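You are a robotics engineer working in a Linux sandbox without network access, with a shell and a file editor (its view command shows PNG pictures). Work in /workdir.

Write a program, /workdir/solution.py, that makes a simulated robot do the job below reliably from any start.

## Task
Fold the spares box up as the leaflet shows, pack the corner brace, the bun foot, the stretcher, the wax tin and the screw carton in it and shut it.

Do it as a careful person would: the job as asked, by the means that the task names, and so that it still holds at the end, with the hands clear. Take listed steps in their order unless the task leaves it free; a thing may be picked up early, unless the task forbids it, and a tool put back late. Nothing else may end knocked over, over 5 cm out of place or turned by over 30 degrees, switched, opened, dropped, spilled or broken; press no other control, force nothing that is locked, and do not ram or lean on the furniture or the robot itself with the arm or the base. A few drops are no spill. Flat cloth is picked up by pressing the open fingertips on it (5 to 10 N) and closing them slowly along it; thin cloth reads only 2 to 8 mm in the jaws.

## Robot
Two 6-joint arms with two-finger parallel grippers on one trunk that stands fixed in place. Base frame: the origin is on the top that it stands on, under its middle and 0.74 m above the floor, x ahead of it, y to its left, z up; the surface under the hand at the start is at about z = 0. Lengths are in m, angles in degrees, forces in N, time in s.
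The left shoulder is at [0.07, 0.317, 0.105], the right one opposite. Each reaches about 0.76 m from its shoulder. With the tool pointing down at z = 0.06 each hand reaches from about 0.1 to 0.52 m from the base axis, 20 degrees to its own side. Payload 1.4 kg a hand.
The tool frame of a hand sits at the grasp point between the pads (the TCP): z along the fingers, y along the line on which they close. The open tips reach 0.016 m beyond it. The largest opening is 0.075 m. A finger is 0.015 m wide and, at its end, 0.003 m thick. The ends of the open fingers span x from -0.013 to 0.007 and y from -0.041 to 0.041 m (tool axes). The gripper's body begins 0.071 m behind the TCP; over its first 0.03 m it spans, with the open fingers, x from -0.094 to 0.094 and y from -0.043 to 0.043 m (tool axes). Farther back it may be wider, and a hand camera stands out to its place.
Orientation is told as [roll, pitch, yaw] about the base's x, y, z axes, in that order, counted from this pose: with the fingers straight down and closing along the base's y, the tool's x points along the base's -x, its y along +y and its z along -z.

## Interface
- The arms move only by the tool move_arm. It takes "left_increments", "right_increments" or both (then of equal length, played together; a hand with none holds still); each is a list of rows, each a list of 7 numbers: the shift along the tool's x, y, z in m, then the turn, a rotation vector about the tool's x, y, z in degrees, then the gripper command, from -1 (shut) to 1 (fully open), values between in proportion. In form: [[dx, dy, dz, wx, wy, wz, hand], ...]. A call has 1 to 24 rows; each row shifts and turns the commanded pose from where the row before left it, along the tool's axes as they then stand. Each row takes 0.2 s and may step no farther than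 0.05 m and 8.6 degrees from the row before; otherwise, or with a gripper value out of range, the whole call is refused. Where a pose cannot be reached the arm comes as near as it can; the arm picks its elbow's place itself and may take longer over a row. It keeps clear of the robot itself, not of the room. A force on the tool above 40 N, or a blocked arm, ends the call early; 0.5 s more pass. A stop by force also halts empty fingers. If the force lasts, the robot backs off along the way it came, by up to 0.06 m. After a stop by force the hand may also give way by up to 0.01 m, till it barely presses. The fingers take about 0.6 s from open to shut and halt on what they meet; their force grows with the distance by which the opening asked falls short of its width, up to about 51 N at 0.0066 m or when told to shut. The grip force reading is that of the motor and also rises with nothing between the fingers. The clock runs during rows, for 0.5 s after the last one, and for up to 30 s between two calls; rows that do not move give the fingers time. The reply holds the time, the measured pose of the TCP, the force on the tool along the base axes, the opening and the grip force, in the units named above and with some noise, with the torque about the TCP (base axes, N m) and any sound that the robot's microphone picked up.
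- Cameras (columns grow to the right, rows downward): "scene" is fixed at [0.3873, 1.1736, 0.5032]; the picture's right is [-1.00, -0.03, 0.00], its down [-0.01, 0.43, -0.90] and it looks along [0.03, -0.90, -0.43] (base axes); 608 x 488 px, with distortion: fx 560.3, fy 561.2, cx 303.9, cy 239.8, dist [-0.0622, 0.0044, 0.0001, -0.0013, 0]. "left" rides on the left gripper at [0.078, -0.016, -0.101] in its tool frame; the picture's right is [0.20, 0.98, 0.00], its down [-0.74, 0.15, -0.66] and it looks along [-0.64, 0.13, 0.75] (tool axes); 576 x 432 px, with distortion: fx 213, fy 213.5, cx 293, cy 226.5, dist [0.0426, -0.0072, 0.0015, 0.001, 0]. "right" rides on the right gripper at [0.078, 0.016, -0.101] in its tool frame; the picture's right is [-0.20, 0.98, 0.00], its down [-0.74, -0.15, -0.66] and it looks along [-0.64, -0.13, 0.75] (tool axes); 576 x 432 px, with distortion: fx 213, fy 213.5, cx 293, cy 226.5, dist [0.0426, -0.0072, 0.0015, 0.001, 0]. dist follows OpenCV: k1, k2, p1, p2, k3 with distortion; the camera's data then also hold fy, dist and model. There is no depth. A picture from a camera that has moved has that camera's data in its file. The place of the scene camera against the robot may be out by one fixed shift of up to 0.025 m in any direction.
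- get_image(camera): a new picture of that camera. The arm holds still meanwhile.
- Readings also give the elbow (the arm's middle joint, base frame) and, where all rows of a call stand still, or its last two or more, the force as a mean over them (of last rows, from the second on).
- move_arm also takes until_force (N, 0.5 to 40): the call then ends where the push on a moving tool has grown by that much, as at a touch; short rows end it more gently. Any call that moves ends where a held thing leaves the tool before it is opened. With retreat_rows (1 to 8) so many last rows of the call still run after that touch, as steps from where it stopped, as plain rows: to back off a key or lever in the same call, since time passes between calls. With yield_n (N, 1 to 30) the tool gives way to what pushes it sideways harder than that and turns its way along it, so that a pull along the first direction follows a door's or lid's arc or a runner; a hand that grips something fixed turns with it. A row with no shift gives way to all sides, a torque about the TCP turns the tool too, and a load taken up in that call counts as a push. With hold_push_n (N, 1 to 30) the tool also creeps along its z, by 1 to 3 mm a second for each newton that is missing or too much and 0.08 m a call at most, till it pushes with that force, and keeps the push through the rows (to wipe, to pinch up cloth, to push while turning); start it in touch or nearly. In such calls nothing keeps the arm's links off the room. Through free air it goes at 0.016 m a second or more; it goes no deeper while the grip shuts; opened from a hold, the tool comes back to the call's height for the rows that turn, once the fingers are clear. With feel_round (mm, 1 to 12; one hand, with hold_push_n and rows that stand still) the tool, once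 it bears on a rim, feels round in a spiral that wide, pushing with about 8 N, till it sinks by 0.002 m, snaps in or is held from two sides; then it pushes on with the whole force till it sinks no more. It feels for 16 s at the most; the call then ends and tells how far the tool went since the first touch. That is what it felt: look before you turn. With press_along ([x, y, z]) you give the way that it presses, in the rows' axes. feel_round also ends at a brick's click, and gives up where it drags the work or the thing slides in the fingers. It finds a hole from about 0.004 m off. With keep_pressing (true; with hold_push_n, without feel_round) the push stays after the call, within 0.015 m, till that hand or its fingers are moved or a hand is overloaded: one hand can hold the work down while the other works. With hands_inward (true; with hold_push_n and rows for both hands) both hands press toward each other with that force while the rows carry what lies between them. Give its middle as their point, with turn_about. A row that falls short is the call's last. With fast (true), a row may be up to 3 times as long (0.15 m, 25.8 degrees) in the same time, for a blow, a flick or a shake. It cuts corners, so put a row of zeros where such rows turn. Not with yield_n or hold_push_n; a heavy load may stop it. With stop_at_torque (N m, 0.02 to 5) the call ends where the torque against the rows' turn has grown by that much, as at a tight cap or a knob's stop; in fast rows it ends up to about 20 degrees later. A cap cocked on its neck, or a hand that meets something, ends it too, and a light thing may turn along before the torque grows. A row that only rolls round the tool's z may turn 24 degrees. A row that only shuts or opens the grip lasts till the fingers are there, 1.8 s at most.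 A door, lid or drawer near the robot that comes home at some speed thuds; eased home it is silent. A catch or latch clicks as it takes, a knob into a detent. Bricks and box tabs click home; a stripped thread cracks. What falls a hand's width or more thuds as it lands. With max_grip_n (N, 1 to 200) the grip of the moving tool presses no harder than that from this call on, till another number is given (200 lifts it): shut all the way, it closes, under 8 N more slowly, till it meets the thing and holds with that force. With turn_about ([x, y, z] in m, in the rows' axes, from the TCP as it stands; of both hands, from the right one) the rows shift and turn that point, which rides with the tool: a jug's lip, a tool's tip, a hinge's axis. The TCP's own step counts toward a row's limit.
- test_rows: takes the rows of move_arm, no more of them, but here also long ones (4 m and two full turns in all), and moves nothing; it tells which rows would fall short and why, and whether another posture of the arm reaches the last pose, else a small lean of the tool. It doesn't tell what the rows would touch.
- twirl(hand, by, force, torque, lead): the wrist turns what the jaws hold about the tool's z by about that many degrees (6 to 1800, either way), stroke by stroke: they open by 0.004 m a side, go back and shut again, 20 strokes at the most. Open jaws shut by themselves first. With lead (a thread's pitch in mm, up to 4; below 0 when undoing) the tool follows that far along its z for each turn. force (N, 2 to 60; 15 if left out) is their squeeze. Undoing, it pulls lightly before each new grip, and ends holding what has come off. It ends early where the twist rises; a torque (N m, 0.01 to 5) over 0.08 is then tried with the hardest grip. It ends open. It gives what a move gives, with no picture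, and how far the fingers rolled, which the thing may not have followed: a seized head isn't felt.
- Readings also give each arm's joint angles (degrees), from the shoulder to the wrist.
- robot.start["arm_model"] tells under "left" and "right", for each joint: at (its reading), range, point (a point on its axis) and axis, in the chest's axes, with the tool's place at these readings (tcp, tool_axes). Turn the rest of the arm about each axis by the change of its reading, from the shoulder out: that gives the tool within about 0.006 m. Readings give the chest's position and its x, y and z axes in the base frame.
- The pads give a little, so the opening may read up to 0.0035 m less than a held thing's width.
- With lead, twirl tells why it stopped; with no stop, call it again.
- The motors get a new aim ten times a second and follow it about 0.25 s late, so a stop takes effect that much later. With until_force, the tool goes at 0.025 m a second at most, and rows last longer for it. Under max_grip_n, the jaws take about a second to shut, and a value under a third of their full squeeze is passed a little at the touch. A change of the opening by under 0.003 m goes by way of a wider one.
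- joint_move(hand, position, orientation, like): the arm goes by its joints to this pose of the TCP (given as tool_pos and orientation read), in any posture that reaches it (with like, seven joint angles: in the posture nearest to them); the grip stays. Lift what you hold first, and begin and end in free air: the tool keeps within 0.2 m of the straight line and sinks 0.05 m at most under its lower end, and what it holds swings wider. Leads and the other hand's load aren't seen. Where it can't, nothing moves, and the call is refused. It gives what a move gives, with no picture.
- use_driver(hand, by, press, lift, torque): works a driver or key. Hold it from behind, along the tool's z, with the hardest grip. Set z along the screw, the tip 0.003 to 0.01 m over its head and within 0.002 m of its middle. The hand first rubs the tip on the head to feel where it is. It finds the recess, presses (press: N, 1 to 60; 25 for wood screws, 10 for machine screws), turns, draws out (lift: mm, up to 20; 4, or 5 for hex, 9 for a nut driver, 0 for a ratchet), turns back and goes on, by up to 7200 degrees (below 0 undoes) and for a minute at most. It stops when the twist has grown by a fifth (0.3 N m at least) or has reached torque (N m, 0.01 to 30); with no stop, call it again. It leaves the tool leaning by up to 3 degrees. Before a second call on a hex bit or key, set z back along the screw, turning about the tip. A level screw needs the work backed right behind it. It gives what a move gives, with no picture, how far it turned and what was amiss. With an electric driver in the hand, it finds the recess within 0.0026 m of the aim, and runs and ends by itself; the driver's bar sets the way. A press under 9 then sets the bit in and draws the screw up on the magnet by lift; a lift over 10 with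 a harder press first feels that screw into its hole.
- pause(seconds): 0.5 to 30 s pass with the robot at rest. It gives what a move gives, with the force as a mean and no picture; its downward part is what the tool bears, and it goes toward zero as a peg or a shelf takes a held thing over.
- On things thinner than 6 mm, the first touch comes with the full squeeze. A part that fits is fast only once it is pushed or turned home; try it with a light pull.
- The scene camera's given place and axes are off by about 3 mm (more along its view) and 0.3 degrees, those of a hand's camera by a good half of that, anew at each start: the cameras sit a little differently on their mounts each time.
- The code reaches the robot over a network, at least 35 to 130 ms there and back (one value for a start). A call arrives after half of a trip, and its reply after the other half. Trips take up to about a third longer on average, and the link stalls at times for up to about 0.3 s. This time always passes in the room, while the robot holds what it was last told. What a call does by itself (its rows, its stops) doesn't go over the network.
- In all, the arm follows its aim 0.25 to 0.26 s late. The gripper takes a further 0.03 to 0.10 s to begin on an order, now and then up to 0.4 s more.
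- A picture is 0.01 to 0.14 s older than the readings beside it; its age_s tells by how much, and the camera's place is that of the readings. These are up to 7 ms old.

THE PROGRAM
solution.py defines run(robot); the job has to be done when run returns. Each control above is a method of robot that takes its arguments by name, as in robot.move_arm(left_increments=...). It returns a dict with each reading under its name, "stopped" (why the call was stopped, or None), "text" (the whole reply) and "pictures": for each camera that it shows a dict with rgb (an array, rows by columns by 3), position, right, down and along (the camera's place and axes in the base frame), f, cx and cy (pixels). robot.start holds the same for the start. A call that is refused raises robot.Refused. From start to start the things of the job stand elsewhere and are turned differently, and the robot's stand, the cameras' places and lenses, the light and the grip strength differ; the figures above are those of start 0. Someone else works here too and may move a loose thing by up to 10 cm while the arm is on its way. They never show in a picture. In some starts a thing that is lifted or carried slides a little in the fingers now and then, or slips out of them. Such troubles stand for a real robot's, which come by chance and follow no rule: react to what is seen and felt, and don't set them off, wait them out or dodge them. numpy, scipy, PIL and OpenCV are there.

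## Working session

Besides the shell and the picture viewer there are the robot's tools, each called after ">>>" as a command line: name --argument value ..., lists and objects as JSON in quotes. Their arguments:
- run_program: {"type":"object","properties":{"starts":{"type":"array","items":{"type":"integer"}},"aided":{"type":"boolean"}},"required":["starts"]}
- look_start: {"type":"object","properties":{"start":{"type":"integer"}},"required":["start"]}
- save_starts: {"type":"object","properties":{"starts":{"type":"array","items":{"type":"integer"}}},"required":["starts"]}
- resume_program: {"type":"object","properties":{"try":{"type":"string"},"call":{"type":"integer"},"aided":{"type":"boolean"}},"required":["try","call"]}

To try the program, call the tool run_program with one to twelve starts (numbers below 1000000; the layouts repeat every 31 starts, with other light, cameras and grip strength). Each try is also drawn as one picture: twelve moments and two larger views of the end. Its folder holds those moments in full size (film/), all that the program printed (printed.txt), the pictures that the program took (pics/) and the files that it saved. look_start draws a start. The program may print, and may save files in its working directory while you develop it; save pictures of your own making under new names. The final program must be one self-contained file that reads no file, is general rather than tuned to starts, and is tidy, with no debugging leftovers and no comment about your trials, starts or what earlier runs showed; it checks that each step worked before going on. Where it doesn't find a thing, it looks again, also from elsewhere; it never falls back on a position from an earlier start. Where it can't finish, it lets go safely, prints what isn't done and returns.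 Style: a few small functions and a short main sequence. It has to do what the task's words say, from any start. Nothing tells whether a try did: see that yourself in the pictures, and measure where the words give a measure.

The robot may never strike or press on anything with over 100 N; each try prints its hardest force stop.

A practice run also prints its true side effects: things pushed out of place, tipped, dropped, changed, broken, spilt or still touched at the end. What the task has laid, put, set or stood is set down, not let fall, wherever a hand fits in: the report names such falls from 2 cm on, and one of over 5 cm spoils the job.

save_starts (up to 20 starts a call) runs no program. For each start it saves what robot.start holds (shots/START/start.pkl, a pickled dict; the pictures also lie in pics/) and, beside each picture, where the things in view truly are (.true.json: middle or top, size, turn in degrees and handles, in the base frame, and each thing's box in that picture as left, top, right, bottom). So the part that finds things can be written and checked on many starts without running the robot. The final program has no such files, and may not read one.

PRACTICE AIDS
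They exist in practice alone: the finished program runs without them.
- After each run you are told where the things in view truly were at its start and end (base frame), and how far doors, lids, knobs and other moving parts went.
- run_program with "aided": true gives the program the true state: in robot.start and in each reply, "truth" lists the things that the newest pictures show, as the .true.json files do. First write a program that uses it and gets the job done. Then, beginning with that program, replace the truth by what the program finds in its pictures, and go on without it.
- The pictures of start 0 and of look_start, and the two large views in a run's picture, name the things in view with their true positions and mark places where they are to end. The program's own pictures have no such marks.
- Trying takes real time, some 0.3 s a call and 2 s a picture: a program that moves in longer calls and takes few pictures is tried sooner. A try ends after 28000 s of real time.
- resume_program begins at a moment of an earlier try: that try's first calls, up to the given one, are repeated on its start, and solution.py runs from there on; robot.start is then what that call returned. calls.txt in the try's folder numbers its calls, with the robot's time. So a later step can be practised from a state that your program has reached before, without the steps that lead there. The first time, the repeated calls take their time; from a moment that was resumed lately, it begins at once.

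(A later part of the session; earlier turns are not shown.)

```bash
cd /workdir; cat tmp/lib.py; cat tmp/ops.py
```

```text
import pickle,re
np.set_printoptions(suppress=True,linewidth=200,precision=1)
DOWN = np.diag([-1., 1, -1])
TIP=pose(p=[0,0,0.018]); KJ=np.array([80,80,80,10,10,10.]); inv=np.linalg.inv
def tool(r,h): return pose(Rot.from_euler('xyz',r[h+'_orientation'],degrees=True).as_matrix()@DOWN, r[h+'_tool_pos'])
def flat(x,y,a): return pose(turn(UP,a),[x,y,0])
OFF={'left':np.radians([0.32,-0.16,0.43,-1.3,-1.02,1.92]),'right':np.radians([-0.4,0.2,0.33,0.0,2.04,3.87])}
def between(A,B,t): return pose(A[:3,:3]@Rot.from_rotvec(Rot.from_matrix(A[:3,:3].T@B[:3,:3]).as_rotvec()*t).as_matrix(),A[:3,3]+(B[:3,3]-A[:3,3])*t)
def gap(A,B): return np.linalg.norm(A[:3,3]-B[:3,3]),np.degrees(Rot.from_matrix(A[:3,:3].T@B[:3,:3]).magnitude())
SH={'right front ear':'RFE','right back ear':'RBE','left front ear':'LFE','left back ear':'LBE','right side':'RS','left side':'LS','front wall':'FW','wall top':'WT','inner wall':'IW','back wall':'BW','lid':'LID','lid flap':'FL','right lid wing':'RW','left lid wing':'LW'}
class Rig:
    def __init__(s,robot):
        s.robot=robot; s.r=robot.start if 'left_tool_pos' in robot.start else robot.pause(seconds=0.5)
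        s.cmd={h:tool(s.r,h) for h in FOOT}; s.w={h:s.r[h+'_width'] for h in FOOT}; s.T={}; s.log=[]; s.note(s.r)
    def note(s,r):
        s.tr={t['name']:t for t in r.get('truth',[])}; s.T.update(s.tr)
    def B(s):
        t=s.T['spares box']; return flat(*t['centre'][:2],t['yaw']+180)
    def true(s,h,T): return chain(h,joints_for(h,T)+OFF[h])[0]@TIP
    def read(s,h,T): return chain(h,joints_for(h,T@inv(TIP))-OFF[h])[0]
    def at(s,h): return s.true(h,tool(s.r,h))
    def aim(s,h): return s.true(h,s.cmd[h])
    def send(s,paths,tries=8,**k):
        n=max(len(p) for p in paths.values()); paths={h:list(p)+[p[-1]]*(n-len(p)) for h,p in paths.items()}
        fine={h:[] for h in paths}; last={h:s.aim(h) for h in paths}
        for i in range(n):
            m=int(max(np.ceil(max(1e-3,*np.divide(gap(last[h],paths[h][i][0]),[.046,8]))) for h in paths))
            for h in paths: T,w=paths[h][i]; fine[h]+=[(between(last[h],T,j/m),w) for j in range(1,m+1)]; last[h]=T
        rows={}
        for h,p in fine.items():
            rows[h]=[]; n=len(p)
            for T,w in p:
                if room(h,T@inv(TIP))<-1: raise Exception(f'reach {h} {T[:3,3]*1000} {joints_for(h,T@inv(TIP))}')
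                C=s.read(h,T); d=inv(s.cmd[h])@C; s.cmd[h]=C; s.w[h]=w
                rows[h].append([*map(float,d[:3,3]),*map(float,Rot.from_matrix(d[:3,:3]).as_rotvec(degrees=True)),float(np.clip(w/0.0375-1,-1,1))])
        for i in range(0,n,24):
            s.r=s.robot.move_arm(**{h+'_increments':v[i:i+24] for h,v in rows.items()},**k); s.note(s.r)
            s.log.append((dict(s.cmd),s.r)); pickle.dump(s.log,open('log.pkl','wb'))
            ex=[l[:75] for l in s.r['text'].split('\n') if not l.startswith(('left_','right_','chest','time_s','stops so')) and 'allow a turn' not in l]
            if ex: print('!',ex)
            if 'out of reach' in s.r['text']: raise Exception(s.r['text'][:200])
            if s.r['stopped']:
                m=re.search(r'in row (\d+)',s.r['text']); j=i+int(m[1])-1
                rest={h:fine[h][j:] if h in fine else [(s.aim(h),s.w[h])] for h in FOOT}
                for h in FOOT: s.cmd[h]=tool(s.r,h)
                if tries and 'held thing' in s.r['text']: s.send(rest,tries-1,**k)
                break
    def line(s,h,Ts,w=None,step=0.02,ang=6):
        A=s.aim(h); out=[]; w=s.w[h] if w is None else w
        for T in Ts:
            d,a=gap(A,T); n=int(max(1,np.ceil(d/step),np.ceil(a/ang)))
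            out+=[(between(A,T,i/n),w) for i in range(1,n+1)]; A=T
        return out
    def go(s,h,*Ts,w=None,step=0.02,**k): s.send({h:s.line(h,Ts,w,step)},**k)
    def jgo(s,h,T,w=None):
        q0=joints_for(h,s.aim(h)@inv(TIP)); q1=joints_for(h,T@inv(TIP)) if np.ndim(T)==2 else np.radians(T)
        n=int(np.ceil(np.degrees(np.linalg.norm(q1-q0))/5))+1
        s.go(h,*[chain(h,q0+(q1-q0)*i/n)[0]@TIP for i in range(1,n+1)],w=w,step=0.045)
    def shot(s,*cs):
        for c in cs: s.note(s.robot.get_image(camera=c))
    def wait(s,t): s.r=s.robot.pause(seconds=t); s.note(s.r)
    def say(s,tag,*hs):
        o=f'{tag} t{s.r["time_s"]:.0f}'; Bi=inv(s.B())
        for h in hs: o+=f' {h[0]}{(Bi@s.at(h))[:3,3]*1000} e{Bi[:3,:3]@(s.at(h)-s.aim(h))[:3,3]*1000} F{Bi[:3,:3]@s.r[h+"_contact_force"]} w{s.r[h+"_width"]*1000:.0f}'
        t=s.T['spares box']
        print(o,t['centre'],t['yaw'],t['tilt'],' '.join(f"{SH[n[11:]]}{t['now']:.0f}" for n,t in s.tr.items() if abs(t.get('now',0))>0.9 and SH[n[11:]] not in HIDE))
def mm(*p): return np.array(p,float)/1000
def dirn(az,el): az,el=np.radians([az,el]); return np.array([np.cos(az)*np.cos(el),np.sin(az)*np.cos(el),-np.sin(el)])

def load(h,T,F,at=(0,0,0)):
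    q=joints_for(h,T@inv(TIP)); _,p,a=chain(h,q)
    return chain(h,q+np.cross(a,apply(T,at)-p)@np.array(F,float)/KJ)[0]@TIP
HIDE=set()

def load(h,T,F,at=(0,0,0)):
    q=joints_for(h,T@inv(TIP)); _,p,a=chain(h,q)
    return chain(h,q+np.cross(a,apply(T,at)-p)@np.array(F,float)/KJ)[0]@TIP
FLAPS={'left side':((101.5,0),(1,0),51.5),'right side':((-101.5,20),(-1,0),51.5),'inner wall':((-20,141.8),(0,1),50),'lid flap':((0,-292.3),(0,-1),44),'left lid wing':((97,-225),(1,0),43),'right lid wing':((-97,-225),(-1,0),43)}
class Fold:
  def __init__(s,g,h,name,sgn,tilt=0,FA=21):
    s.g,s.h,s.name,s.FA=g,h,name,FA
    c,o,s.L=FLAPS[name]; s.out=np.array([*o,0.]); s.c=mm(*c,0); s.al=np.cross(s.out,UP)
    s.S=axes([0,0,-1],s.al*sgn)@turn([0,1,0],tilt); s.sA=-np.sign(s.S[:,1]@s.out); s.B=g.B()
  def P(s,dA,zA,phi,w,FA=0,FB=0,Fu=0):
    h,B=s.h,s.B; Rm=turn(s.al,phi)@s.S; w=w/1000
    T=B@pose(Rm,s.c-s.out*dA/1000+UP*zA/1000-s.sA*Rm[:,1]*w/2)
    q=joints_for(h,T@inv(TIP)); _,p,a=chain(h,q)
    tq=np.cross(a,apply(T,[0,s.sA*w/2,0])-p)@(B[:3,:3]@(-Fu*s.out-FA*UP))+np.cross(a,apply(T,[0,-s.sA*w/2,0])-p)@[0,0,-FB]
    return chain(h,q+tq/KJ)[0]@TIP
  def G(s,th,r=25,B=None): return (s.B if B is None else B)@pose(turn(s.al,th)@s.S,s.c+mm(0,0,1.5)+turn(s.al,th)@UP*r/1000)
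  def rep(s,t):
    g,h=s.g,s.h; T=inv(g.B())@g.at(h); w=g.r[h+'_width']; A=apply(T,[0,s.sA*w/2,0])-s.c
    ang=' '.join(f"{SH[n[11:]]}{t['now']:.0f}" for n,t in g.tr.items() if abs(t.get('now',0))>0.9 and (n[11:]==s.name or s.name=='inner wall' and n[11:] in('wall top','front wall')))
    print(f"|{t} d{-A@s.out*1000:.0f} z{A[2]*1000:.0f} p{np.degrees(np.arcsin(T[:3,2]@s.out)):.0f} w{w*1000:.0f} g{g.r[h+'_finger_force']:.0f} F{np.linalg.norm(g.r[h+'_contact_force']):.0f} {ang}",end=' ')
  def FB(s):
    g,h=s.g,s.h; T=g.at(h); w=g.r[h+'_width']; F=np.array(g.r[h+'_contact_force']); t=np.array(g.r[h+'_torque'])
    tA=t+np.cross(-T[:3,:3]@[0,s.sA*w/2,.018],F)
    return tA@np.cross(-s.sA*T[:3,1],UP)/max(w,.02)
  def erect(s,d=10,roll=36,passes=7,last=36):
    g,h,P,FA=s.g,s.h,s.P,s.FA; w=s.L+d; print(s.name); s.B=g.B()
    g.jgo(h,P(d-6,75,-5,w),w=w/1000); g.go(h,P(d-6,14,-5,w))
    g.go(h,P(d-6,3,-5,w,0,3),P(d+2,3,-5,w,0,3,2),step=.004); s.rep(f'touch{s.FB():.0f}')
    g.go(h,P(d+2,-1,-3,w,FA,4),step=.01); s.rep(f'down{s.FB():.0f}'); s.B=g.B()
    for k in range(passes):
        g.go(h,*[P(d,-1,-2,w,FA,2,3)]*3,w=(w-16)/1000,max_grip_n=20); w0=w; w=g.r[h+'_width']*1000; s.rep('sq')
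        if k>1 and w<w0-13: break
        g.go(h,*[P(d,-1,f,w,FA,-2,3) for f in [*np.linspace(3,roll,6)]+[roll]*11],step=.04,w=(w-14)/1000); d=min(d,3); s.rep('roll')
        w=s.L+1
        g.send({h:[(P(d,-1,f,w+7,10),(w+7)/1000) for f in [roll,*np.linspace(roll,-2,8)]]+[(P(d,-1,-2,w,8,2),w/1000)]*3+[(P(d,-1,-2,w,FA,2),w/1000)]}); s.rep('back'); print()
    roll=last; s.sweep(d,0,roll,g.r[h+'_width']*1000,2,12,14); s.rep('shut'); s.sweep(d,roll,0,2,75,12); s.rep('open'); g.go(h,P(d,10,0,75)); print()
  def sweep(s,d,p0,p1,w0,w1,FA,hold=0):
    path=[(s.P(d,-1,p0+(p1-p0)*t,w0+(w1-w0)*t,FA),(w0+(w1-w0)*t)/1000) for t in np.linspace(0,1,11)[1:]]
    s.g.send({s.h:path+path[-1:]*hold},max_grip_n=200)
  def over(s,th,p1=35):
    g,h,P,FA=s.g,s.h,s.P,s.FA; s.B=g.B(); sd=lambda a:np.sin(np.radians(a)); d=min(46,s.L-3)
    g.go(h,P(d,10,3,75),w=.075); g.go(h,P(d,2,3,75,3),step=.004); g.go(h,P(d,-1,3,75,FA)); s.rep('press')
    w2=(d*sd(th)+2)/sd(th-p1)
    s.sweep(d,3,p1,75,w2,FA,14); s.rep(f'over{th}'); s.sweep(d,p1,3,w2,75,12); g.go(h,P(d,10,3,75)); s.rep('open'); print()
  def leave(s):
    g,h=s.g,s.h; s.B=g.B(); g.go(h,s.G(0,20),s.G(0,80)); g.say('end')
  def carry(s,B1):
    g,h=s.g,s.h; s.B=g.B(); g.jgo(h,s.G(0,80),w=.05); g.go(h,s.G(0)); g.go(h,s.G(0),w=0,max_grip_n=200)
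    g.go(h,*[s.G(0,B=between(s.B,B1,t)) for t in np.linspace(0,1,12)]); g.go(h,g.aim(h),w=.04); g.go(h,s.G(0,80,B1)); g.say('carried')
L,R='left','right'
PAN={'left side':('base',(101.5,0),(1,0)),'right side':('base',(-101.5,0),(-1,0)),
 'left front ear':('left side',(127,80.7),(0,1)),'right front ear':('right side',(-127,80.7),(0,1)),'left back ear':('left side',(127,-80.7),(0,-1)),'right back ear':('right side',(-127,-80.7),(0,-1)),
 'front wall':('base',(0,84.2),(0,1)),'wall top':('front wall',(0,135.1),(0,1)),'inner wall':('wall top',(0,141.8),(0,1)),
 'back wall':('base',(0,-84.2),(0,-1)),'lid':('back wall',(0,-135.1),(0,-1)),'lid flap':('lid',(0,-292.3),(0,-1)),'left lid wing':('lid',(97,-225),(1,0)),'right lid wing':('lid',(-97,-225),(-1,0))}
def panel(B,A,n):
    if n=='base': return B
    p,c,o=PAN[n]; c=mm(*c,1.5); Rm=turn(np.cross([*o,0],UP),A.get(n,0))
    return panel(B,A,p)@pose(Rm,c-Rm@c)
def angles(g): return {n[11:]:t['now'] for n,t in g.T.items() if 'now' in t}
def radial(h,p,pitch,roll=0):
    o=unit((p-FOOT[h])*[1,1,0]); return axes(-UP*np.cos(np.radians(pitch))+o*np.sin(np.radians(pitch)),-o)@turn(UP,roll)
def anchor(g,u,v,pitch=25,F=25):
    p=apply(g.B(),mm(u,v,0)); Rm=radial(R,p,pitch)
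    g.jgo(R,pose(Rm,p+UP*.04),w=0); g.go(R,pose(Rm,p+UP*.012)); g.go(R,pose(Rm,p),step=.004); g.go(R,load(R,pose(Rm,p),-UP*F),step=.008)
def rise(g,h,dz,**k):
    T=g.at(h).copy(); T[2,3]+=dz; g.go(h,T,**k)
def ear(g,n,flip=1,start=0,to=135,tilt=0,r=34,z=28,pre=0):
    B=g.B(); A=angles(g); p,c,o=PAN[n]; su,sv=np.sign(c)
    def G(th,side=88,up=0):
        T=panel(B,{p:side,n:th},n); Q=panel(B,{p:88,n:max(th,start)},n)
        return pose(Q[:3,:3]@axes([-su,0,0],[0,-sv*flip,0])@turn([0,1,0],tilt),apply(T,mm(su*(100+z),sv*(80.7+r),1.5))+UP*up)
    g.jgo(L,G(0,70,.035)@pose(turn([0,1,0],pre)),w=.05); g.go(L,G(0,70)); g.go(L,G(start/2),w=0,max_grip_n=200)
    g.go(L,*[G(t) for t in np.linspace(start,to,20)],*[G(to)]*12); g.say(n,L)
    g.go(L,*[G(t) for t in np.linspace(to,88,8)]); g.go(L,G(88),w=.04); g.go(L,G(88,88,.05)); g.say('free')
def wrench(h,T,F,M=(0,0,0),at=(0,0,0)):
    q=joints_for(h,T@inv(TIP)); _,p,a=chain(h,q)
    return chain(h,q+(np.cross(a,apply(T,at)-p)@np.array(F,float)+a@np.array(M,float))/KJ)[0]@TIP
def front(g,tilt=-15):
    B=g.B(); Q=B[:3,:3]; S=axes([0,0,-1],[-1,0,0])@turn([0,1,0],tilt); last=[None]
    def H(v,z,roll,w,Fv,Fz,M,side):
        Rm=Q@turn([1,0,0],roll)@S
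        return wrench(L,pose(Rm,apply(B,mm(0,v,z))-side*Rm[:,1]*w/2000),Q@[0,Fv,Fz],Q@[M,0,0],mm(0,side*w/2,0)),w/1000
    def tip(a,t,r): t1=np.interp(t,[0,135,180],[0,12,70]); return apply(panel(np.eye(4),{'front wall':a,'wall top':t1,'inner wall':t-t1},'inner wall'),mm(0,141.8+r,0))[1:]*1000
    def seq(*K,n=7):
      for k in K:
        b=(*tip(*k[:3]),*k[3:]); g.send({L:[H(*x) for x in np.linspace(last[0] or b,b,n+1)[1:]]},max_grip_n=200); g.say(str(k[:2]),L); last[0]=b
    g.go(L,H(*tip(0,90,26),0,3,0,0,0,1)[0],w=.07)
    seq((0,90,26,0,0,-3,0,.2,1),(25,80,26,15,0,-7,-4,.3,1),(60,50,26,20,0,-7,-4,.1,1),(90,25,26,20,0,-6,-3,0,1),(90,50,28,10,45,-3,-2,0,1),(90,80,32,0,45,-3,-10,0,1))
    seq((90,110,32,0,45,3,-20,0,1),(90,130,32,0,30,6,-16,0,1),(90,120,32,0,0,2,-8,0,1),(90,80,34,0,0,-3,-5,0,-1),(90,80,34,0,55,-3,-6,0,-1)); g.shot('left','scene')
    seq((90,110,34,0,45,0,-16,0,-1),(90,135,34,0,30,0,-12,0,-1),(90,160,34,0,18,0,-6,0,-1),(90,180,34,0,0,0,-3,0,-1)); g.shot('left','scene')
    seq((90,180,34,0,0,0,-15,0,-1),(90,180,34,0,0,0,0,0,-1)); g.go(L,g.aim(L),w=.04); rise(g,L,.07); g.say('free')
class Two:
  """two-finger moves in the box's v-z plane, by the outer tip"""
  def __init__(s,g,h=L,u=0,tilt=-15):
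    s.g,s.h,s.u=g,h,u; s.B=g.B(); s.S=axes([0,0,-1],[-1,0,0])@turn([0,1,0],tilt); s.last=None
  def H(s,v,z,phi,w,Bv=0,Bz=0,Av=0,Az=0,M=0,sq=0):
    Q=s.B[:3,:3]; Rm=Q@turn([1,0,0],-phi)@s.S; T=pose(Rm,apply(s.B,mm(s.u,v,z))-Rm[:,1]*w/2000)
    q=joints_for(s.h,T@inv(TIP)); _,p,a=chain(s.h,q)
    tq=np.cross(a,apply(T,mm(0,w/2,0))-p)@(Q@[0,Bv,Bz])+np.cross(a,apply(T,mm(0,-w/2,0))-p)@(Q@[0,Av,Az])+a@(Q@[M,0,0])
    return chain(s.h,q+tq/KJ)[0]@TIP,max(0,w-sq)/1000
  def to(s,*k,n=7,hold=0):
    k=np.array([*k]+[0]*(10-len(k)),float); a=k if s.last is None else s.last
    p=[s.H(*x) for x in np.linspace(a,k,n+1)[1:]]; s.g.send({s.h:p+p[-1:]*hold},max_grip_n=200); s.last=k
    g=s.g; T=inv(g.B())@g.at(s.h); w=g.r[s.h+'_width']; t=g.T['spares box']
    print(k[:4],'B',apply(T,[0,w/2,0])*1000,'A',apply(T,[0,-w/2,0])[1:]*1000,'F',s.B[:3,:3].T@g.r[s.h+'_contact_force'],f"w{w*1000:.0f} g{g.r[s.h+'_finger_force']:.0f}",t['centre'][:2],t['tilt'],' '.join(f"{SH[n[11:]]}{t['now']:.0f}" for n,t in sorted(g.tr.items()) if abs(t.get('now',0))>0.9))
def tip(a,t,r): t1=np.interp(t,[0,135,180],[0,12,70]); return apply(panel(np.eye(4),{'front wall':a,'wall top':t1,'inner wall':t-t1},'inner wall'),mm(0,141.8+r,0))[1:]*1000
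def wall(a,r): return apply(panel(np.eye(4),{'front wall':a},'front wall'),mm(0,84.2+r,0))[1:]*1000
def resume(robot,name):
    g=Rig(robot); t0=robot.start.get('time_s',g.r['time_s']); log=pickle.load(open(f'/workdir/runs/{name}/log.pkl','rb'))
    i=int(np.argmin([abs(r['time_s']-t0) for c,r in log])); g.cmd=dict(log[i][0])
    for c,r in log[:i+1]: g.note(r)
    g.note(g.r); return g
def byA(t,v,z,phi,w,*k,**kw): t.to(v+w*np.cos(np.radians(phi)),z-w*np.sin(np.radians(phi)),phi,w,*k,**kw)
class Palm:
  def __init__(s,g,h=L): s.g,s.h=g,h; s.B=g.B(); s.last=None; s.c=mm(-94,30,-89)
  def H(s,u,v,z,phi,tilt,Fv=0,Fz=0,P=0):
    Q=s.B[:3,:3]; T=s.B@pose(turn([1,0,0],-phi)@axes([0,0,-1],[-1,0,0])@turn([0,1,0],tilt),mm(u,v,z))
    q=joints_for(s.h,T@inv(TIP)); _,p,a=chain(s.h,q)
    tq=np.cross(a,T[:3,3]-p)@(Q@[0,Fv,Fz])+np.cross(a,apply(T,s.c)-p)@[0,0,-P]
    return chain(s.h,q+tq/KJ)[0]@TIP,s.w
  def to(s,*k,n=7,hold=0):
    k=np.array([*k]+[0]*(8-len(k)),float); a=k if s.last is None else s.last
    p=[s.H(*x) for x in np.linspace(a,k,n+1)[1:]]; s.g.send({s.h:p+p[-1:]*hold},max_grip_n=s.grip); s.last=k
    g=s.g; T=inv(g.B())@g.at(s.h); t=g.T['spares box']
    print(k[3:],'tip',T[:3,3]*1000,'palm',apply(T,s.c)*1000,'F',s.B[:3,:3].T@g.r[s.h+'_contact_force'],f"w{g.r[s.h+'_width']*1000:.1f} g{g.r[s.h+'_finger_force']:.0f}",t['tilt'],' '.join(f"{SH[n[11:]]}{t['now']:.0f}" for n,t in sorted(g.tr.items()) if abs(t.get('now',0))>0.9 and 'wall' in n))
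def carryf(g,B1,approach=True):
    B=g.B(); G=lambda B,z: B@pose(axes([0,0,-1],[-1,0,0])@turn([0,1,0],-15),mm(0,81,z))
    if approach: g.jgo(L,G(B,85),w=.05)
    g.go(L,G(B,28)); g.go(L,G(B,28),w=0,max_grip_n=200)
    g.go(L,*[G(between(B,B1,t),28) for t in np.linspace(0,1,16)]); g.go(L,g.aim(L),w=.04); g.go(L,G(B1,65)@pose(turn([1,0,0],-15))); g.say('carried')
def parkR(g):
    rise(g,R,.06); g.jgo(R,[65,25,75,70,0,0]); g.jgo(R,[35,-15,85,70,0,0])
def lidf(B,bw,lid): return panel(B,{'back wall':bw,'lid':lid},'lid')
def liftlid(g,rel=-32,to=68,a=100):
    B=g.B(); G=lambda r,b=22: lidf(B,0,r)@pose(axes([0,0,-1],[0,-1,0])@turn([0,1,0],rel),mm(99,-135-a,b))
    g.jgo(L,G(0,70),w=.04); g.go(L,G(0)); g.go(L,G(0),w=0,max_grip_n=200)
    for r0,r1 in ((0,30),(30,60),(60,to)): g.go(L,*[wrench(L,G(r),-UP*2,B[:3,:3]@[-.4*min(1,r/20),0,0]) for r in np.linspace(r0,r1,8)]); g.say(f'lid{r1}',L)
    g.wait(2); g.shot('scene'); g.go(L,*[G(r) for r in np.linspace(to,42,8)]); g.go(L,G(42),w=.04); rise(g,L,.05); g.say('free')
def grasp(g,h,n,z,ax=None,pitch=0):
    t=g.T[n]; p=np.array([*t['centre'][:2],z/1000]); o=unit((p-FOOT[h])*[1,1,0])
    d=o if ax is None else dirn(t['yaw']+ax,0); d=d*np.sign(d@o)
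    return pose(axes([0,0,-1],-d)@turn([0,1,0],-pitch),p)
def upby(T,dz): return pose(p=[0,0,dz])@T
def move(g,h,G,P,w,wo,hi=.085):
    g.jgo(h,upby(G,hi),w=.075); g.go(h,G,step=.012); g.go(h,G,w=0,max_grip_n=25); g.go(h,upby(G,hi)); g.wait(1); g.say('held',h)
    g.jgo(h,upby(P,hi)); g.go(h,P,P,P,step=.012); g.say('down',h); g.go(h,P,w=(w+wo)/1000); g.go(h,upby(P,hi)); g.shot(h)
def spot(g,u,v,z,az,pitch): return g.B()@pose(axes([0,0,-1],-dirn(az,0))@turn([0,1,0],-pitch),mm(u,v,z+3.5))
def pusher(g,v,z,pitch,u=20,roll=90,B=None):
    p=apply(g.B() if B is None else B,mm(u,v,z)); return pose(radial(R,p,pitch,roll),p)
def onlid(bw,lid,a): return apply(lidf(np.eye(4),bw,lid),mm(0,-135-a,-3))[1:]*1000
def holdfront(g):
    B=g.B(); G=lambda z: B@pose(axes([0,0,-1],[-1,0,0])@turn([0,1,0],-20),mm(0,81,z))
    g.jgo(L,G(85),w=.035); g.go(L,G(38)); g.go(L,G(38),w=0,max_grip_n=15)
def backwall(g):
    B=g.B(); Q=B[:3,:3]@axes([0,0,-1],[0,-1,0])@turn([0,1,0],22); H=lambda v,z: pose(Q,apply(B,mm(0,v,z)))
    g.jgo(L,H(-175,75),w=.075); g.go(L,H(-175,35),H(-150,17),step=.01); g.shot('left'); g.say('behind',L)
    g.go(L,H(-125,7),H(-100,6),step=.005); g.say('in',L); g.go(L,H(-84,3),load(L,H(-82,3),-UP*15),step=.005); g.shot('left'); g.say('down',L)
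    g.jgo(R,pusher(g,-360,110,45,100),w=0); g.go(R,g.aim(R),w=0); g.jgo(R,pusher(g,-315,65,65)); g.go(R,pusher(g,-255,45,65),step=.008); g.shot('right'); g.say('under',R)
    push(g,B,(-190,15,70),(-145,5,70),(-132,12,70),(-126,28,70),(-118,40,70),(-110,46,70))
def push(g,B,*K,u=0):
    for v,z,pitch in K: g.go(R,pusher(g,v,z,pitch,u,B=B),step=.005); g.wait(1); g.shot('left'); g.say(f'{v} {z}',R)
def lower(g,B,v,z,pitch,w,u=0,F=(0,0)):
    Q=B[:3,:3]@turn([1,0,0],pitch)@axes([0,0,-1],[-1,0,0]); p=apply(B,mm(u,v,z))
    return load(R,pose(Q,p+Q[:,1]*w/2000),B[:3,:3]@[0,*F],mm(0,-w/2,0))
def earsin(g,lean=22):
    B=g.B(); Q=B[:3,:3]@axes([0,0,-1],[0,-1,0])@turn([0,1,0],lean); H=lambda v,z: pose(Q,apply(B,mm(0,v,z)))
    g.jgo(L,H(-165,70),w=.075); g.go(L,H(-165,12),step=.01); g.go(L,H(-125,7),H(-75,6),step=.005); g.say('in',L); g.go(L,H(-70,3),load(L,H(-70,3),-UP*20),step=.005); g.shot('left'); g.say('down',L)
    return H
def scoop(g,to=75):
    B=g.B(); g.jgo(R,lower(g,B,-330,70,45,75),w=.075); g.go(R,lower(g,B,-312,12,50,75),step=.01); g.go(R,lower(g,B,-310,1,50,75,F=(0,-1)),lower(g,B,-294,1,50,75,F=(3,-1)),step=.004); g.shot('right'); g.say('at',R)
    for b in (4,8,12,16,22,30,45,60,to):
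        c,s=np.cos(np.radians(b)),np.sin(np.radians(b)); r=np.interp(b,[8,30],[208,190]); F=np.interp(b,[12,30],[3,1])
        g.go(R,lower(g,B,-84-r*c,1+r*s,50,75,F=(F,np.interp(b,[0,14,25],[0,1.2,.3]))),step=.005); g.shot('right'); g.say(str(b),R)
def winglift(g,a=62,to=42):
    B=g.B(); G=lambda b,d=26,F=0: load(R,pose(B[:3,:3]@axes([0,0,-1],[0,-1,0])@turn([0,1,0],-(35-b*.4)),apply(lidf(B,b,0),mm(100,-135-a,d))),UP*F)
    g.jgo(R,G(0,70),w=.05); g.go(R,G(0)); g.go(R,G(0),w=0,max_grip_n=15)
    for b in (10,20,30,to): g.go(R,G(b,F=1),step=.005); g.shot('right'); g.say(f'lift{b}',R)
    g.wait(1); g.go(R,G(15),step=.008); g.go(R,G(15),w=.04); g.go(R,G(15,70)); g.shot('right'); g.say('free')
def scoop(g,to=78):
    B=g.B(); g.jgo(R,lower(g,B,-335,110,35,75),w=.075); g.go(R,lower(g,B,-320,20,50,75),step=.01); g.go(R,lower(g,B,-275,12,50,75),step=.006); g.shot('right'); g.say('at',R)
    for b in (20,35,50,65,to):
        c,s=np.cos(np.radians(b)),np.sin(np.radians(b)); r=180
        g.go(R,lower(g,B,-84-r*c,1+r*s,50,75),step=.008); g.shot('right'); g.say(str(b),R)
def packone(g,n,G,P,w,wo):
    for k in range(3):
        g.shot('scene')
        if k and np.linalg.norm(np.array(g.T[n]['centre'])-g.B()[:3,3])<.12: return
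        move(g,L,G(),P,w,wo)
def tips(A,Bt,d,cam):
    y=unit(Bt-A); z=unit(d-y*(y@d)); x=np.cross(y,z); return pose(axes(z,x*np.sign(x@cam)),(A+Bt)/2),np.linalg.norm(Bt-A)
def corner(B,s,lid,a,ui,uo,h,pitch,bw=90,hi=-2):
    F=lidf(B,bw,lid); return tips(apply(F,mm(s*ui,-135-a,hi)),apply(F,mm(s*uo,-135-a,h)),B[:3,:3]@dirn(90,90-pitch),B[:3,:3]@[0,-1,-1])
def qof(h,T): return joints_for(h,T@inv(TIP))
def biased(h,T,b): return chain(h,qof(h,T)+b)[0]@TIP
def fingers(g,h,F):
    T=inv(F)@g.at(h); w=g.r[h+'_width']; return apply(T,[[0,w/2,0],[0,-w/2,0]]).ravel()*1000
def holdfront(g,u=-72,tilt=-42):
    B=g.B(); G=lambda z: B@pose(axes([0,0,-1],[-1,0,0])@turn([0,1,0],tilt),mm(u,81,z))
    g.jgo(L,G(85),w=.035); g.go(L,G(33)); g.go(L,G(33),w=0,max_grip_n=30); return G
def wingsin(g,a=120):
    B=g.B(); W=lambda lid,u,h=33,a=110: pose(B[:3,:3]@axes([.45,.05,-.89],[0,-1,0]),apply(lidf(B,90,lid),mm(u,-135-a,h)))
    g.jgo(L,pose(p=B[:3,:3]@mm(0,30,0))@W(32,-140),w=0); g.go(L,W(32,-120)); g.shot('left'); g.say('beside',L,R)
    b={L:np.zeros(6),R:np.zeros(6)}
    for lid,u in ((32,106),(32,96),(32,92),(32,92),(38,92),(46,92),(58,94),(66,96)):
        TL=W(lid,-u); TR,w=corner(B,1,lid,a,40,u,32,52)
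        for k in range(2):
            g.send({L:[(between(g.aim(L),biased(L,TL,b[L]),t),0) for t in (.25,.5,.75,1)],R:[(between(g.aim(R),biased(R,TR,b[R]),t),w) for t in (.25,.5,.75,1)]})
            if k==0:
                for h,T in ((L,TL),(R,TR)): b[h]+=qof(h,T)-qof(h,g.at(h))
        g.shot('left','right'); g.say(f'{lid} {u}',L,R)
def press(h,T,*FP):
    q=qof(h,T); _,p,a=chain(h,q); return chain(h,q+sum(np.cross(a,P-p)@F for F,P in FP)/KJ)[0]@TIP
def RW_(B,lid,ui,uo,Fd,Fu,a=115):
    T,w=corner(B,1,lid,a,ui,uo,32,52); F=lidf(B,90,lid); Q=B[:3,:3]
    return press(R,T,(Q@[0,Fd*np.tan(np.radians(max(0,62-lid))),-Fd],apply(F,mm(ui,-135-a,-2))),(Q@[-Fu,0,0],apply(F,mm(uo,-135-a,32)))),w
def LW_(B,lid,u,Fu,h=33,a=110):
    T=pose(B[:3,:3]@axes([.45,.05,-.89],[0,-1,0]),apply(lidf(B,90,lid),mm(-u,-135-a,h))); return load(L,T,B[:3,0]*Fu),0
def wingsin(g,B):
    g.jgo(L,pose(p=B[:3,:3]@mm(0,30,0))@LW_(B,37,140,0)[0],w=0); g.go(L,LW_(B,37,120,0)[0]); g.shot('left'); g.say('beside',L,R)
    K=np.array([(37,52,120,5,0),(37,52,108,5,1),(37,52,100,4,4),(37,52,94,4,6),(37,52,92,4,8),(45,52,92,4,8),(55,52,94,4,7),(65,52,96,4,6)])
    for a,b in zip(K,K[1:]):
        ks=np.linspace(a,b,7)[1:]; g.send({L:[LW_(B,k[0],k[2],k[4]) for k in ks],R:[RW_(B,*k) for k in ks]},max_grip_n=200)
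        g.shot('left','right'); g.say(f'{b}',L,R); print('   ',{SH[k]:v for k,v in angles(g).items() if 'wing' in k})
def RW_(B,lid,ui,uo,Fd,Fu,a=95):
    T,w=corner(B,1,lid,a,ui,uo,32,58); F=lidf(B,90,lid); Q=B[:3,:3]
    return press(R,T,(Q@[0,Fd*np.tan(np.radians(max(0,72-lid))),-Fd],apply(F,mm(ui,-135-a,-2))),(Q@[-Fu,0,0],apply(F,mm(uo,-135-a,32)))),w
def wingsin(g,B):
    g.go(L,LW_(B,30,120,0,a=95)[0]); g.shot('left'); g.say('beside',L,R)
    K=np.array([(30,54,122,1.5,0),(31,52,108,1.5,1),(32,48,100,1.5,4),(33,46,94,1.5,6),(34,44,92,1.5,8),(45,44,92,3,8),(55,44,94,3,7),(65,44,96,4,6),(72,44,96,4,4),(72,44,110,4,0)])
    for a,b in zip(K,K[1:]):
        ks=np.linspace(a,b,7)[1:]; g.send({L:[LW_(B,k[0],k[2],k[4],a=95) for k in ks],R:[RW_(B,*k) for k in ks]},max_grip_n=200)
        g.shot('left','right'); g.say(f'{b}',L,R); print('   ',{SH[k]:v for k,v in angles(g).items() if 'wing' in k})
def RT(B,lid,ui,ai,hi,uo,ao,ho,Fd=0,Fu=0,Fv=0,pitch=64):
    F=lidf(B,90,lid); Q=B[:3,:3]; A,O=apply(F,mm(ui,-135-ai,hi)),apply(F,mm(uo,-135-ao,ho))
    T,w=tips(A,O,Q@dirn(90,90-pitch),Q@[-.5,-1,-1]); return press(R,T,(Q@[0,Fv,-Fd],A),(Q@[-Fu,0,0],O)),w
def keys(K,n=7): return [k for a,b in zip(K,K[1:]) for k in np.linspace(a,b,n+1)[1:]]
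def wingsin(g,B):
    g.jgo(L,pose(p=B[:3,:3]@mm(0,30,0))@LW_(B,33,140,0)[0],w=0); g.go(L,LW_(B,33,120,0)[0]); g.shot('left'); g.say('beside',L,R)
    K=np.array([(33,66,165,8,117,118,30,3,0,0),(33,66,165,8,108,116,32,3,1,0),(33,66,165,8,100,114,33,3,4,0),(33,66,165,8,94,114,33,3,6,0),(33,66,165,8,92,114,33,3,8,1),(43,66,162,3,92,114,33,3,8,1),(53,66,155,-2,92,114,33,3,7,1),(65,60,150,-2,94,114,33,3,6,0),(70,60,150,-2,96,114,25,4,3,0)])
    for a,b in zip(K,K[1:]):
        ks=keys([a,b]); g.send({L:[LW_(B,k[0],k[4],k[8],h=k[6]) for k in ks],R:[RT(B,*k) for k in ks]},max_grip_n=200)
        g.shot('left','right'); g.say(f'{b[[0,4,8]]}',L,R); print('   ',{SH[k]:v for k,v in angles(g).items() if 'wing' in k})
        if np.linalg.norm((g.B()-B)[:3,3])>.04: break
def flatten(s,th,r=26,FA=15,hold=15):
    g,h=s.g,s.h; s.B=g.B(); d=s.L+5
    def at(t,FB=0,FA=FA):
        c,n=np.cos(np.radians(t)),np.sin(np.radians(t)); x,z=d+r*c+2*n,2+r*n-2*c; w=np.hypot(x,z)
        T=s.P(d,-1,np.degrees(np.arctan2(z,x)),w); Q=s.B[:3,:3]; N=Q@(-s.out*n+UP*c)*FB
        return press(h,T,(-UP*FA-N*[1,1,0],apply(T,mm(0,s.sA*w/2,0))),(N,apply(T,mm(0,-s.sA*w/2,0)))),w/1000
    g.go(h,upby(at(50,0,0)[0],.05),w=.072); g.go(h,upby(at(50,0,0)[0],.01)); g.go(h,at(50,0,3)[0],step=.004); g.go(h,at(50)[0])
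    p=[at(t,np.interp(t,[80,100,170],[0,8,17])) for t in np.linspace(50,th,20)]
    g.send({h:p+p[-1:]*hold},max_grip_n=200); s.rep(f'flat{th}'); g.send({h:[at(t) for t in np.linspace(th,50,14)]}); s.rep('free'); print()
    g.go(h,upby(at(50,0,0)[0],.01))
def ear(g,n,flip=1,start=0,to=135,tilt=0,r=34,z=32,pre=0):
    B=g.B(); A=angles(g); p,c,o=PAN[n]; su,sv=np.sign(c)
    def G(th,side=89,up=0):
        T=panel(B,{p:side,n:th},n)
        return pose(T[:3,:3]@axes([-su,0,0],[0,-sv*flip,0])@turn([0,1,0],tilt),apply(T,mm(su*(100+z),sv*(80.7+r),1.5))+UP*up)
    g.jgo(L,G(start,89,.055),w=.03); g.go(L,G(start)); g.go(L,G(start),w=0,max_grip_n=200)
    g.go(L,*[G(t) for t in np.linspace(start,to,20)],*[G(to)]*12); g.say(n,L)
    g.go(L,*[G(t) for t in np.linspace(to,92,8)]); g.go(L,G(92),w=.03); g.go(L,G(92,89,.05)); g.say('free')
def flatten(s,th,r=27,FA=13,hold=15):
    g,h=s.g,s.h; s.B=g.B(); d=s.L+5
    def at(t,FB=0,FA=FA):
        c,n=np.cos(np.radians(t)),np.sin(np.radians(t)); phi=min(max(3,(t-85)*.8),np.degrees(np.arctan2(2+r*n-2*c,d+r*c+2*n))); f=np.radians(phi)
        w=min(75,(d+s.L*c)*np.cos(f)+s.L*n*np.sin(f)+2 if t<90+phi else (d*n+2-2*c)/np.sin(np.radians(t)-f))
        T=s.P(d,-1,phi,w); Q=s.B[:3,:3]; N=Q@(-s.out*n+UP*c)*FB
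        return press(h,T,(-UP*FA-N*[1,1,0],apply(T,mm(0,s.sA*w/2,0))),(N,apply(T,mm(0,-s.sA*w/2,0)))),w/1000
    g.go(h,upby(at(50,0,0)[0],.05),w=.075); g.go(h,upby(at(50,0,0)[0],.01)); g.go(h,at(50,0,3)[0],step=.004); g.go(h,at(50)[0]); s.rep('on')
    p=[at(t,np.interp(t,[80,100,170],[0,8,17])) for t in np.linspace(50,th,20)]
    g.send({h:p+p[-1:]*hold},max_grip_n=200); s.rep(f'flat{th}'); g.send({h:[at(t) for t in np.linspace(th,50,14)]}); s.rep('free'); print()
    g.go(h,upby(at(50,0,0)[0],.01),upby(at(50,0,0)[0],.08))
def flatten(s,th,d=37,top=33,FA=13,hold=15):
    g,h=s.g,s.h; s.B=g.B()
    def at(t,FB=0,FA=FA):
        c,n=np.cos(np.radians(t)),np.sin(np.radians(t)); phi=np.clip((t-85)*.7,3,top); f=np.radians(phi)
        w=min(75,(d+s.L*c)*np.cos(f)+s.L*n*np.sin(f)+2 if t<90+phi else (d*n+2-2*c)/np.sin(np.radians(t)-f))
        T=s.P(d,-1,phi,w); Q=s.B[:3,:3]; N=Q@(-s.out*n+UP*c)*FB
        return press(h,T,(-UP*FA-N*[1,1,0],apply(T,mm(0,s.sA*w/2,0))),(N,apply(T,mm(0,-s.sA*w/2,0)))),w/1000
    g.go(h,upby(at(30,0,0)[0],.06),w=.075); g.go(h,upby(at(30,0,0)[0],.01)); g.go(h,at(30,0,3)[0],step=.004); g.go(h,at(30)[0]); s.rep('on')
    p=[at(t,np.interp(t,[80,100,170],[0,8,17])) for t in np.linspace(50,th,20)]
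    g.send({h:p+p[-1:]*hold},max_grip_n=200); s.rep(f'flat{th}'); g.send({h:[at(t) for t in np.linspace(th,50,14)]}); s.rep('free'); print()
    g.go(h,upby(at(50,0,0)[0],.01),upby(at(50,0,0)[0],.08))
```

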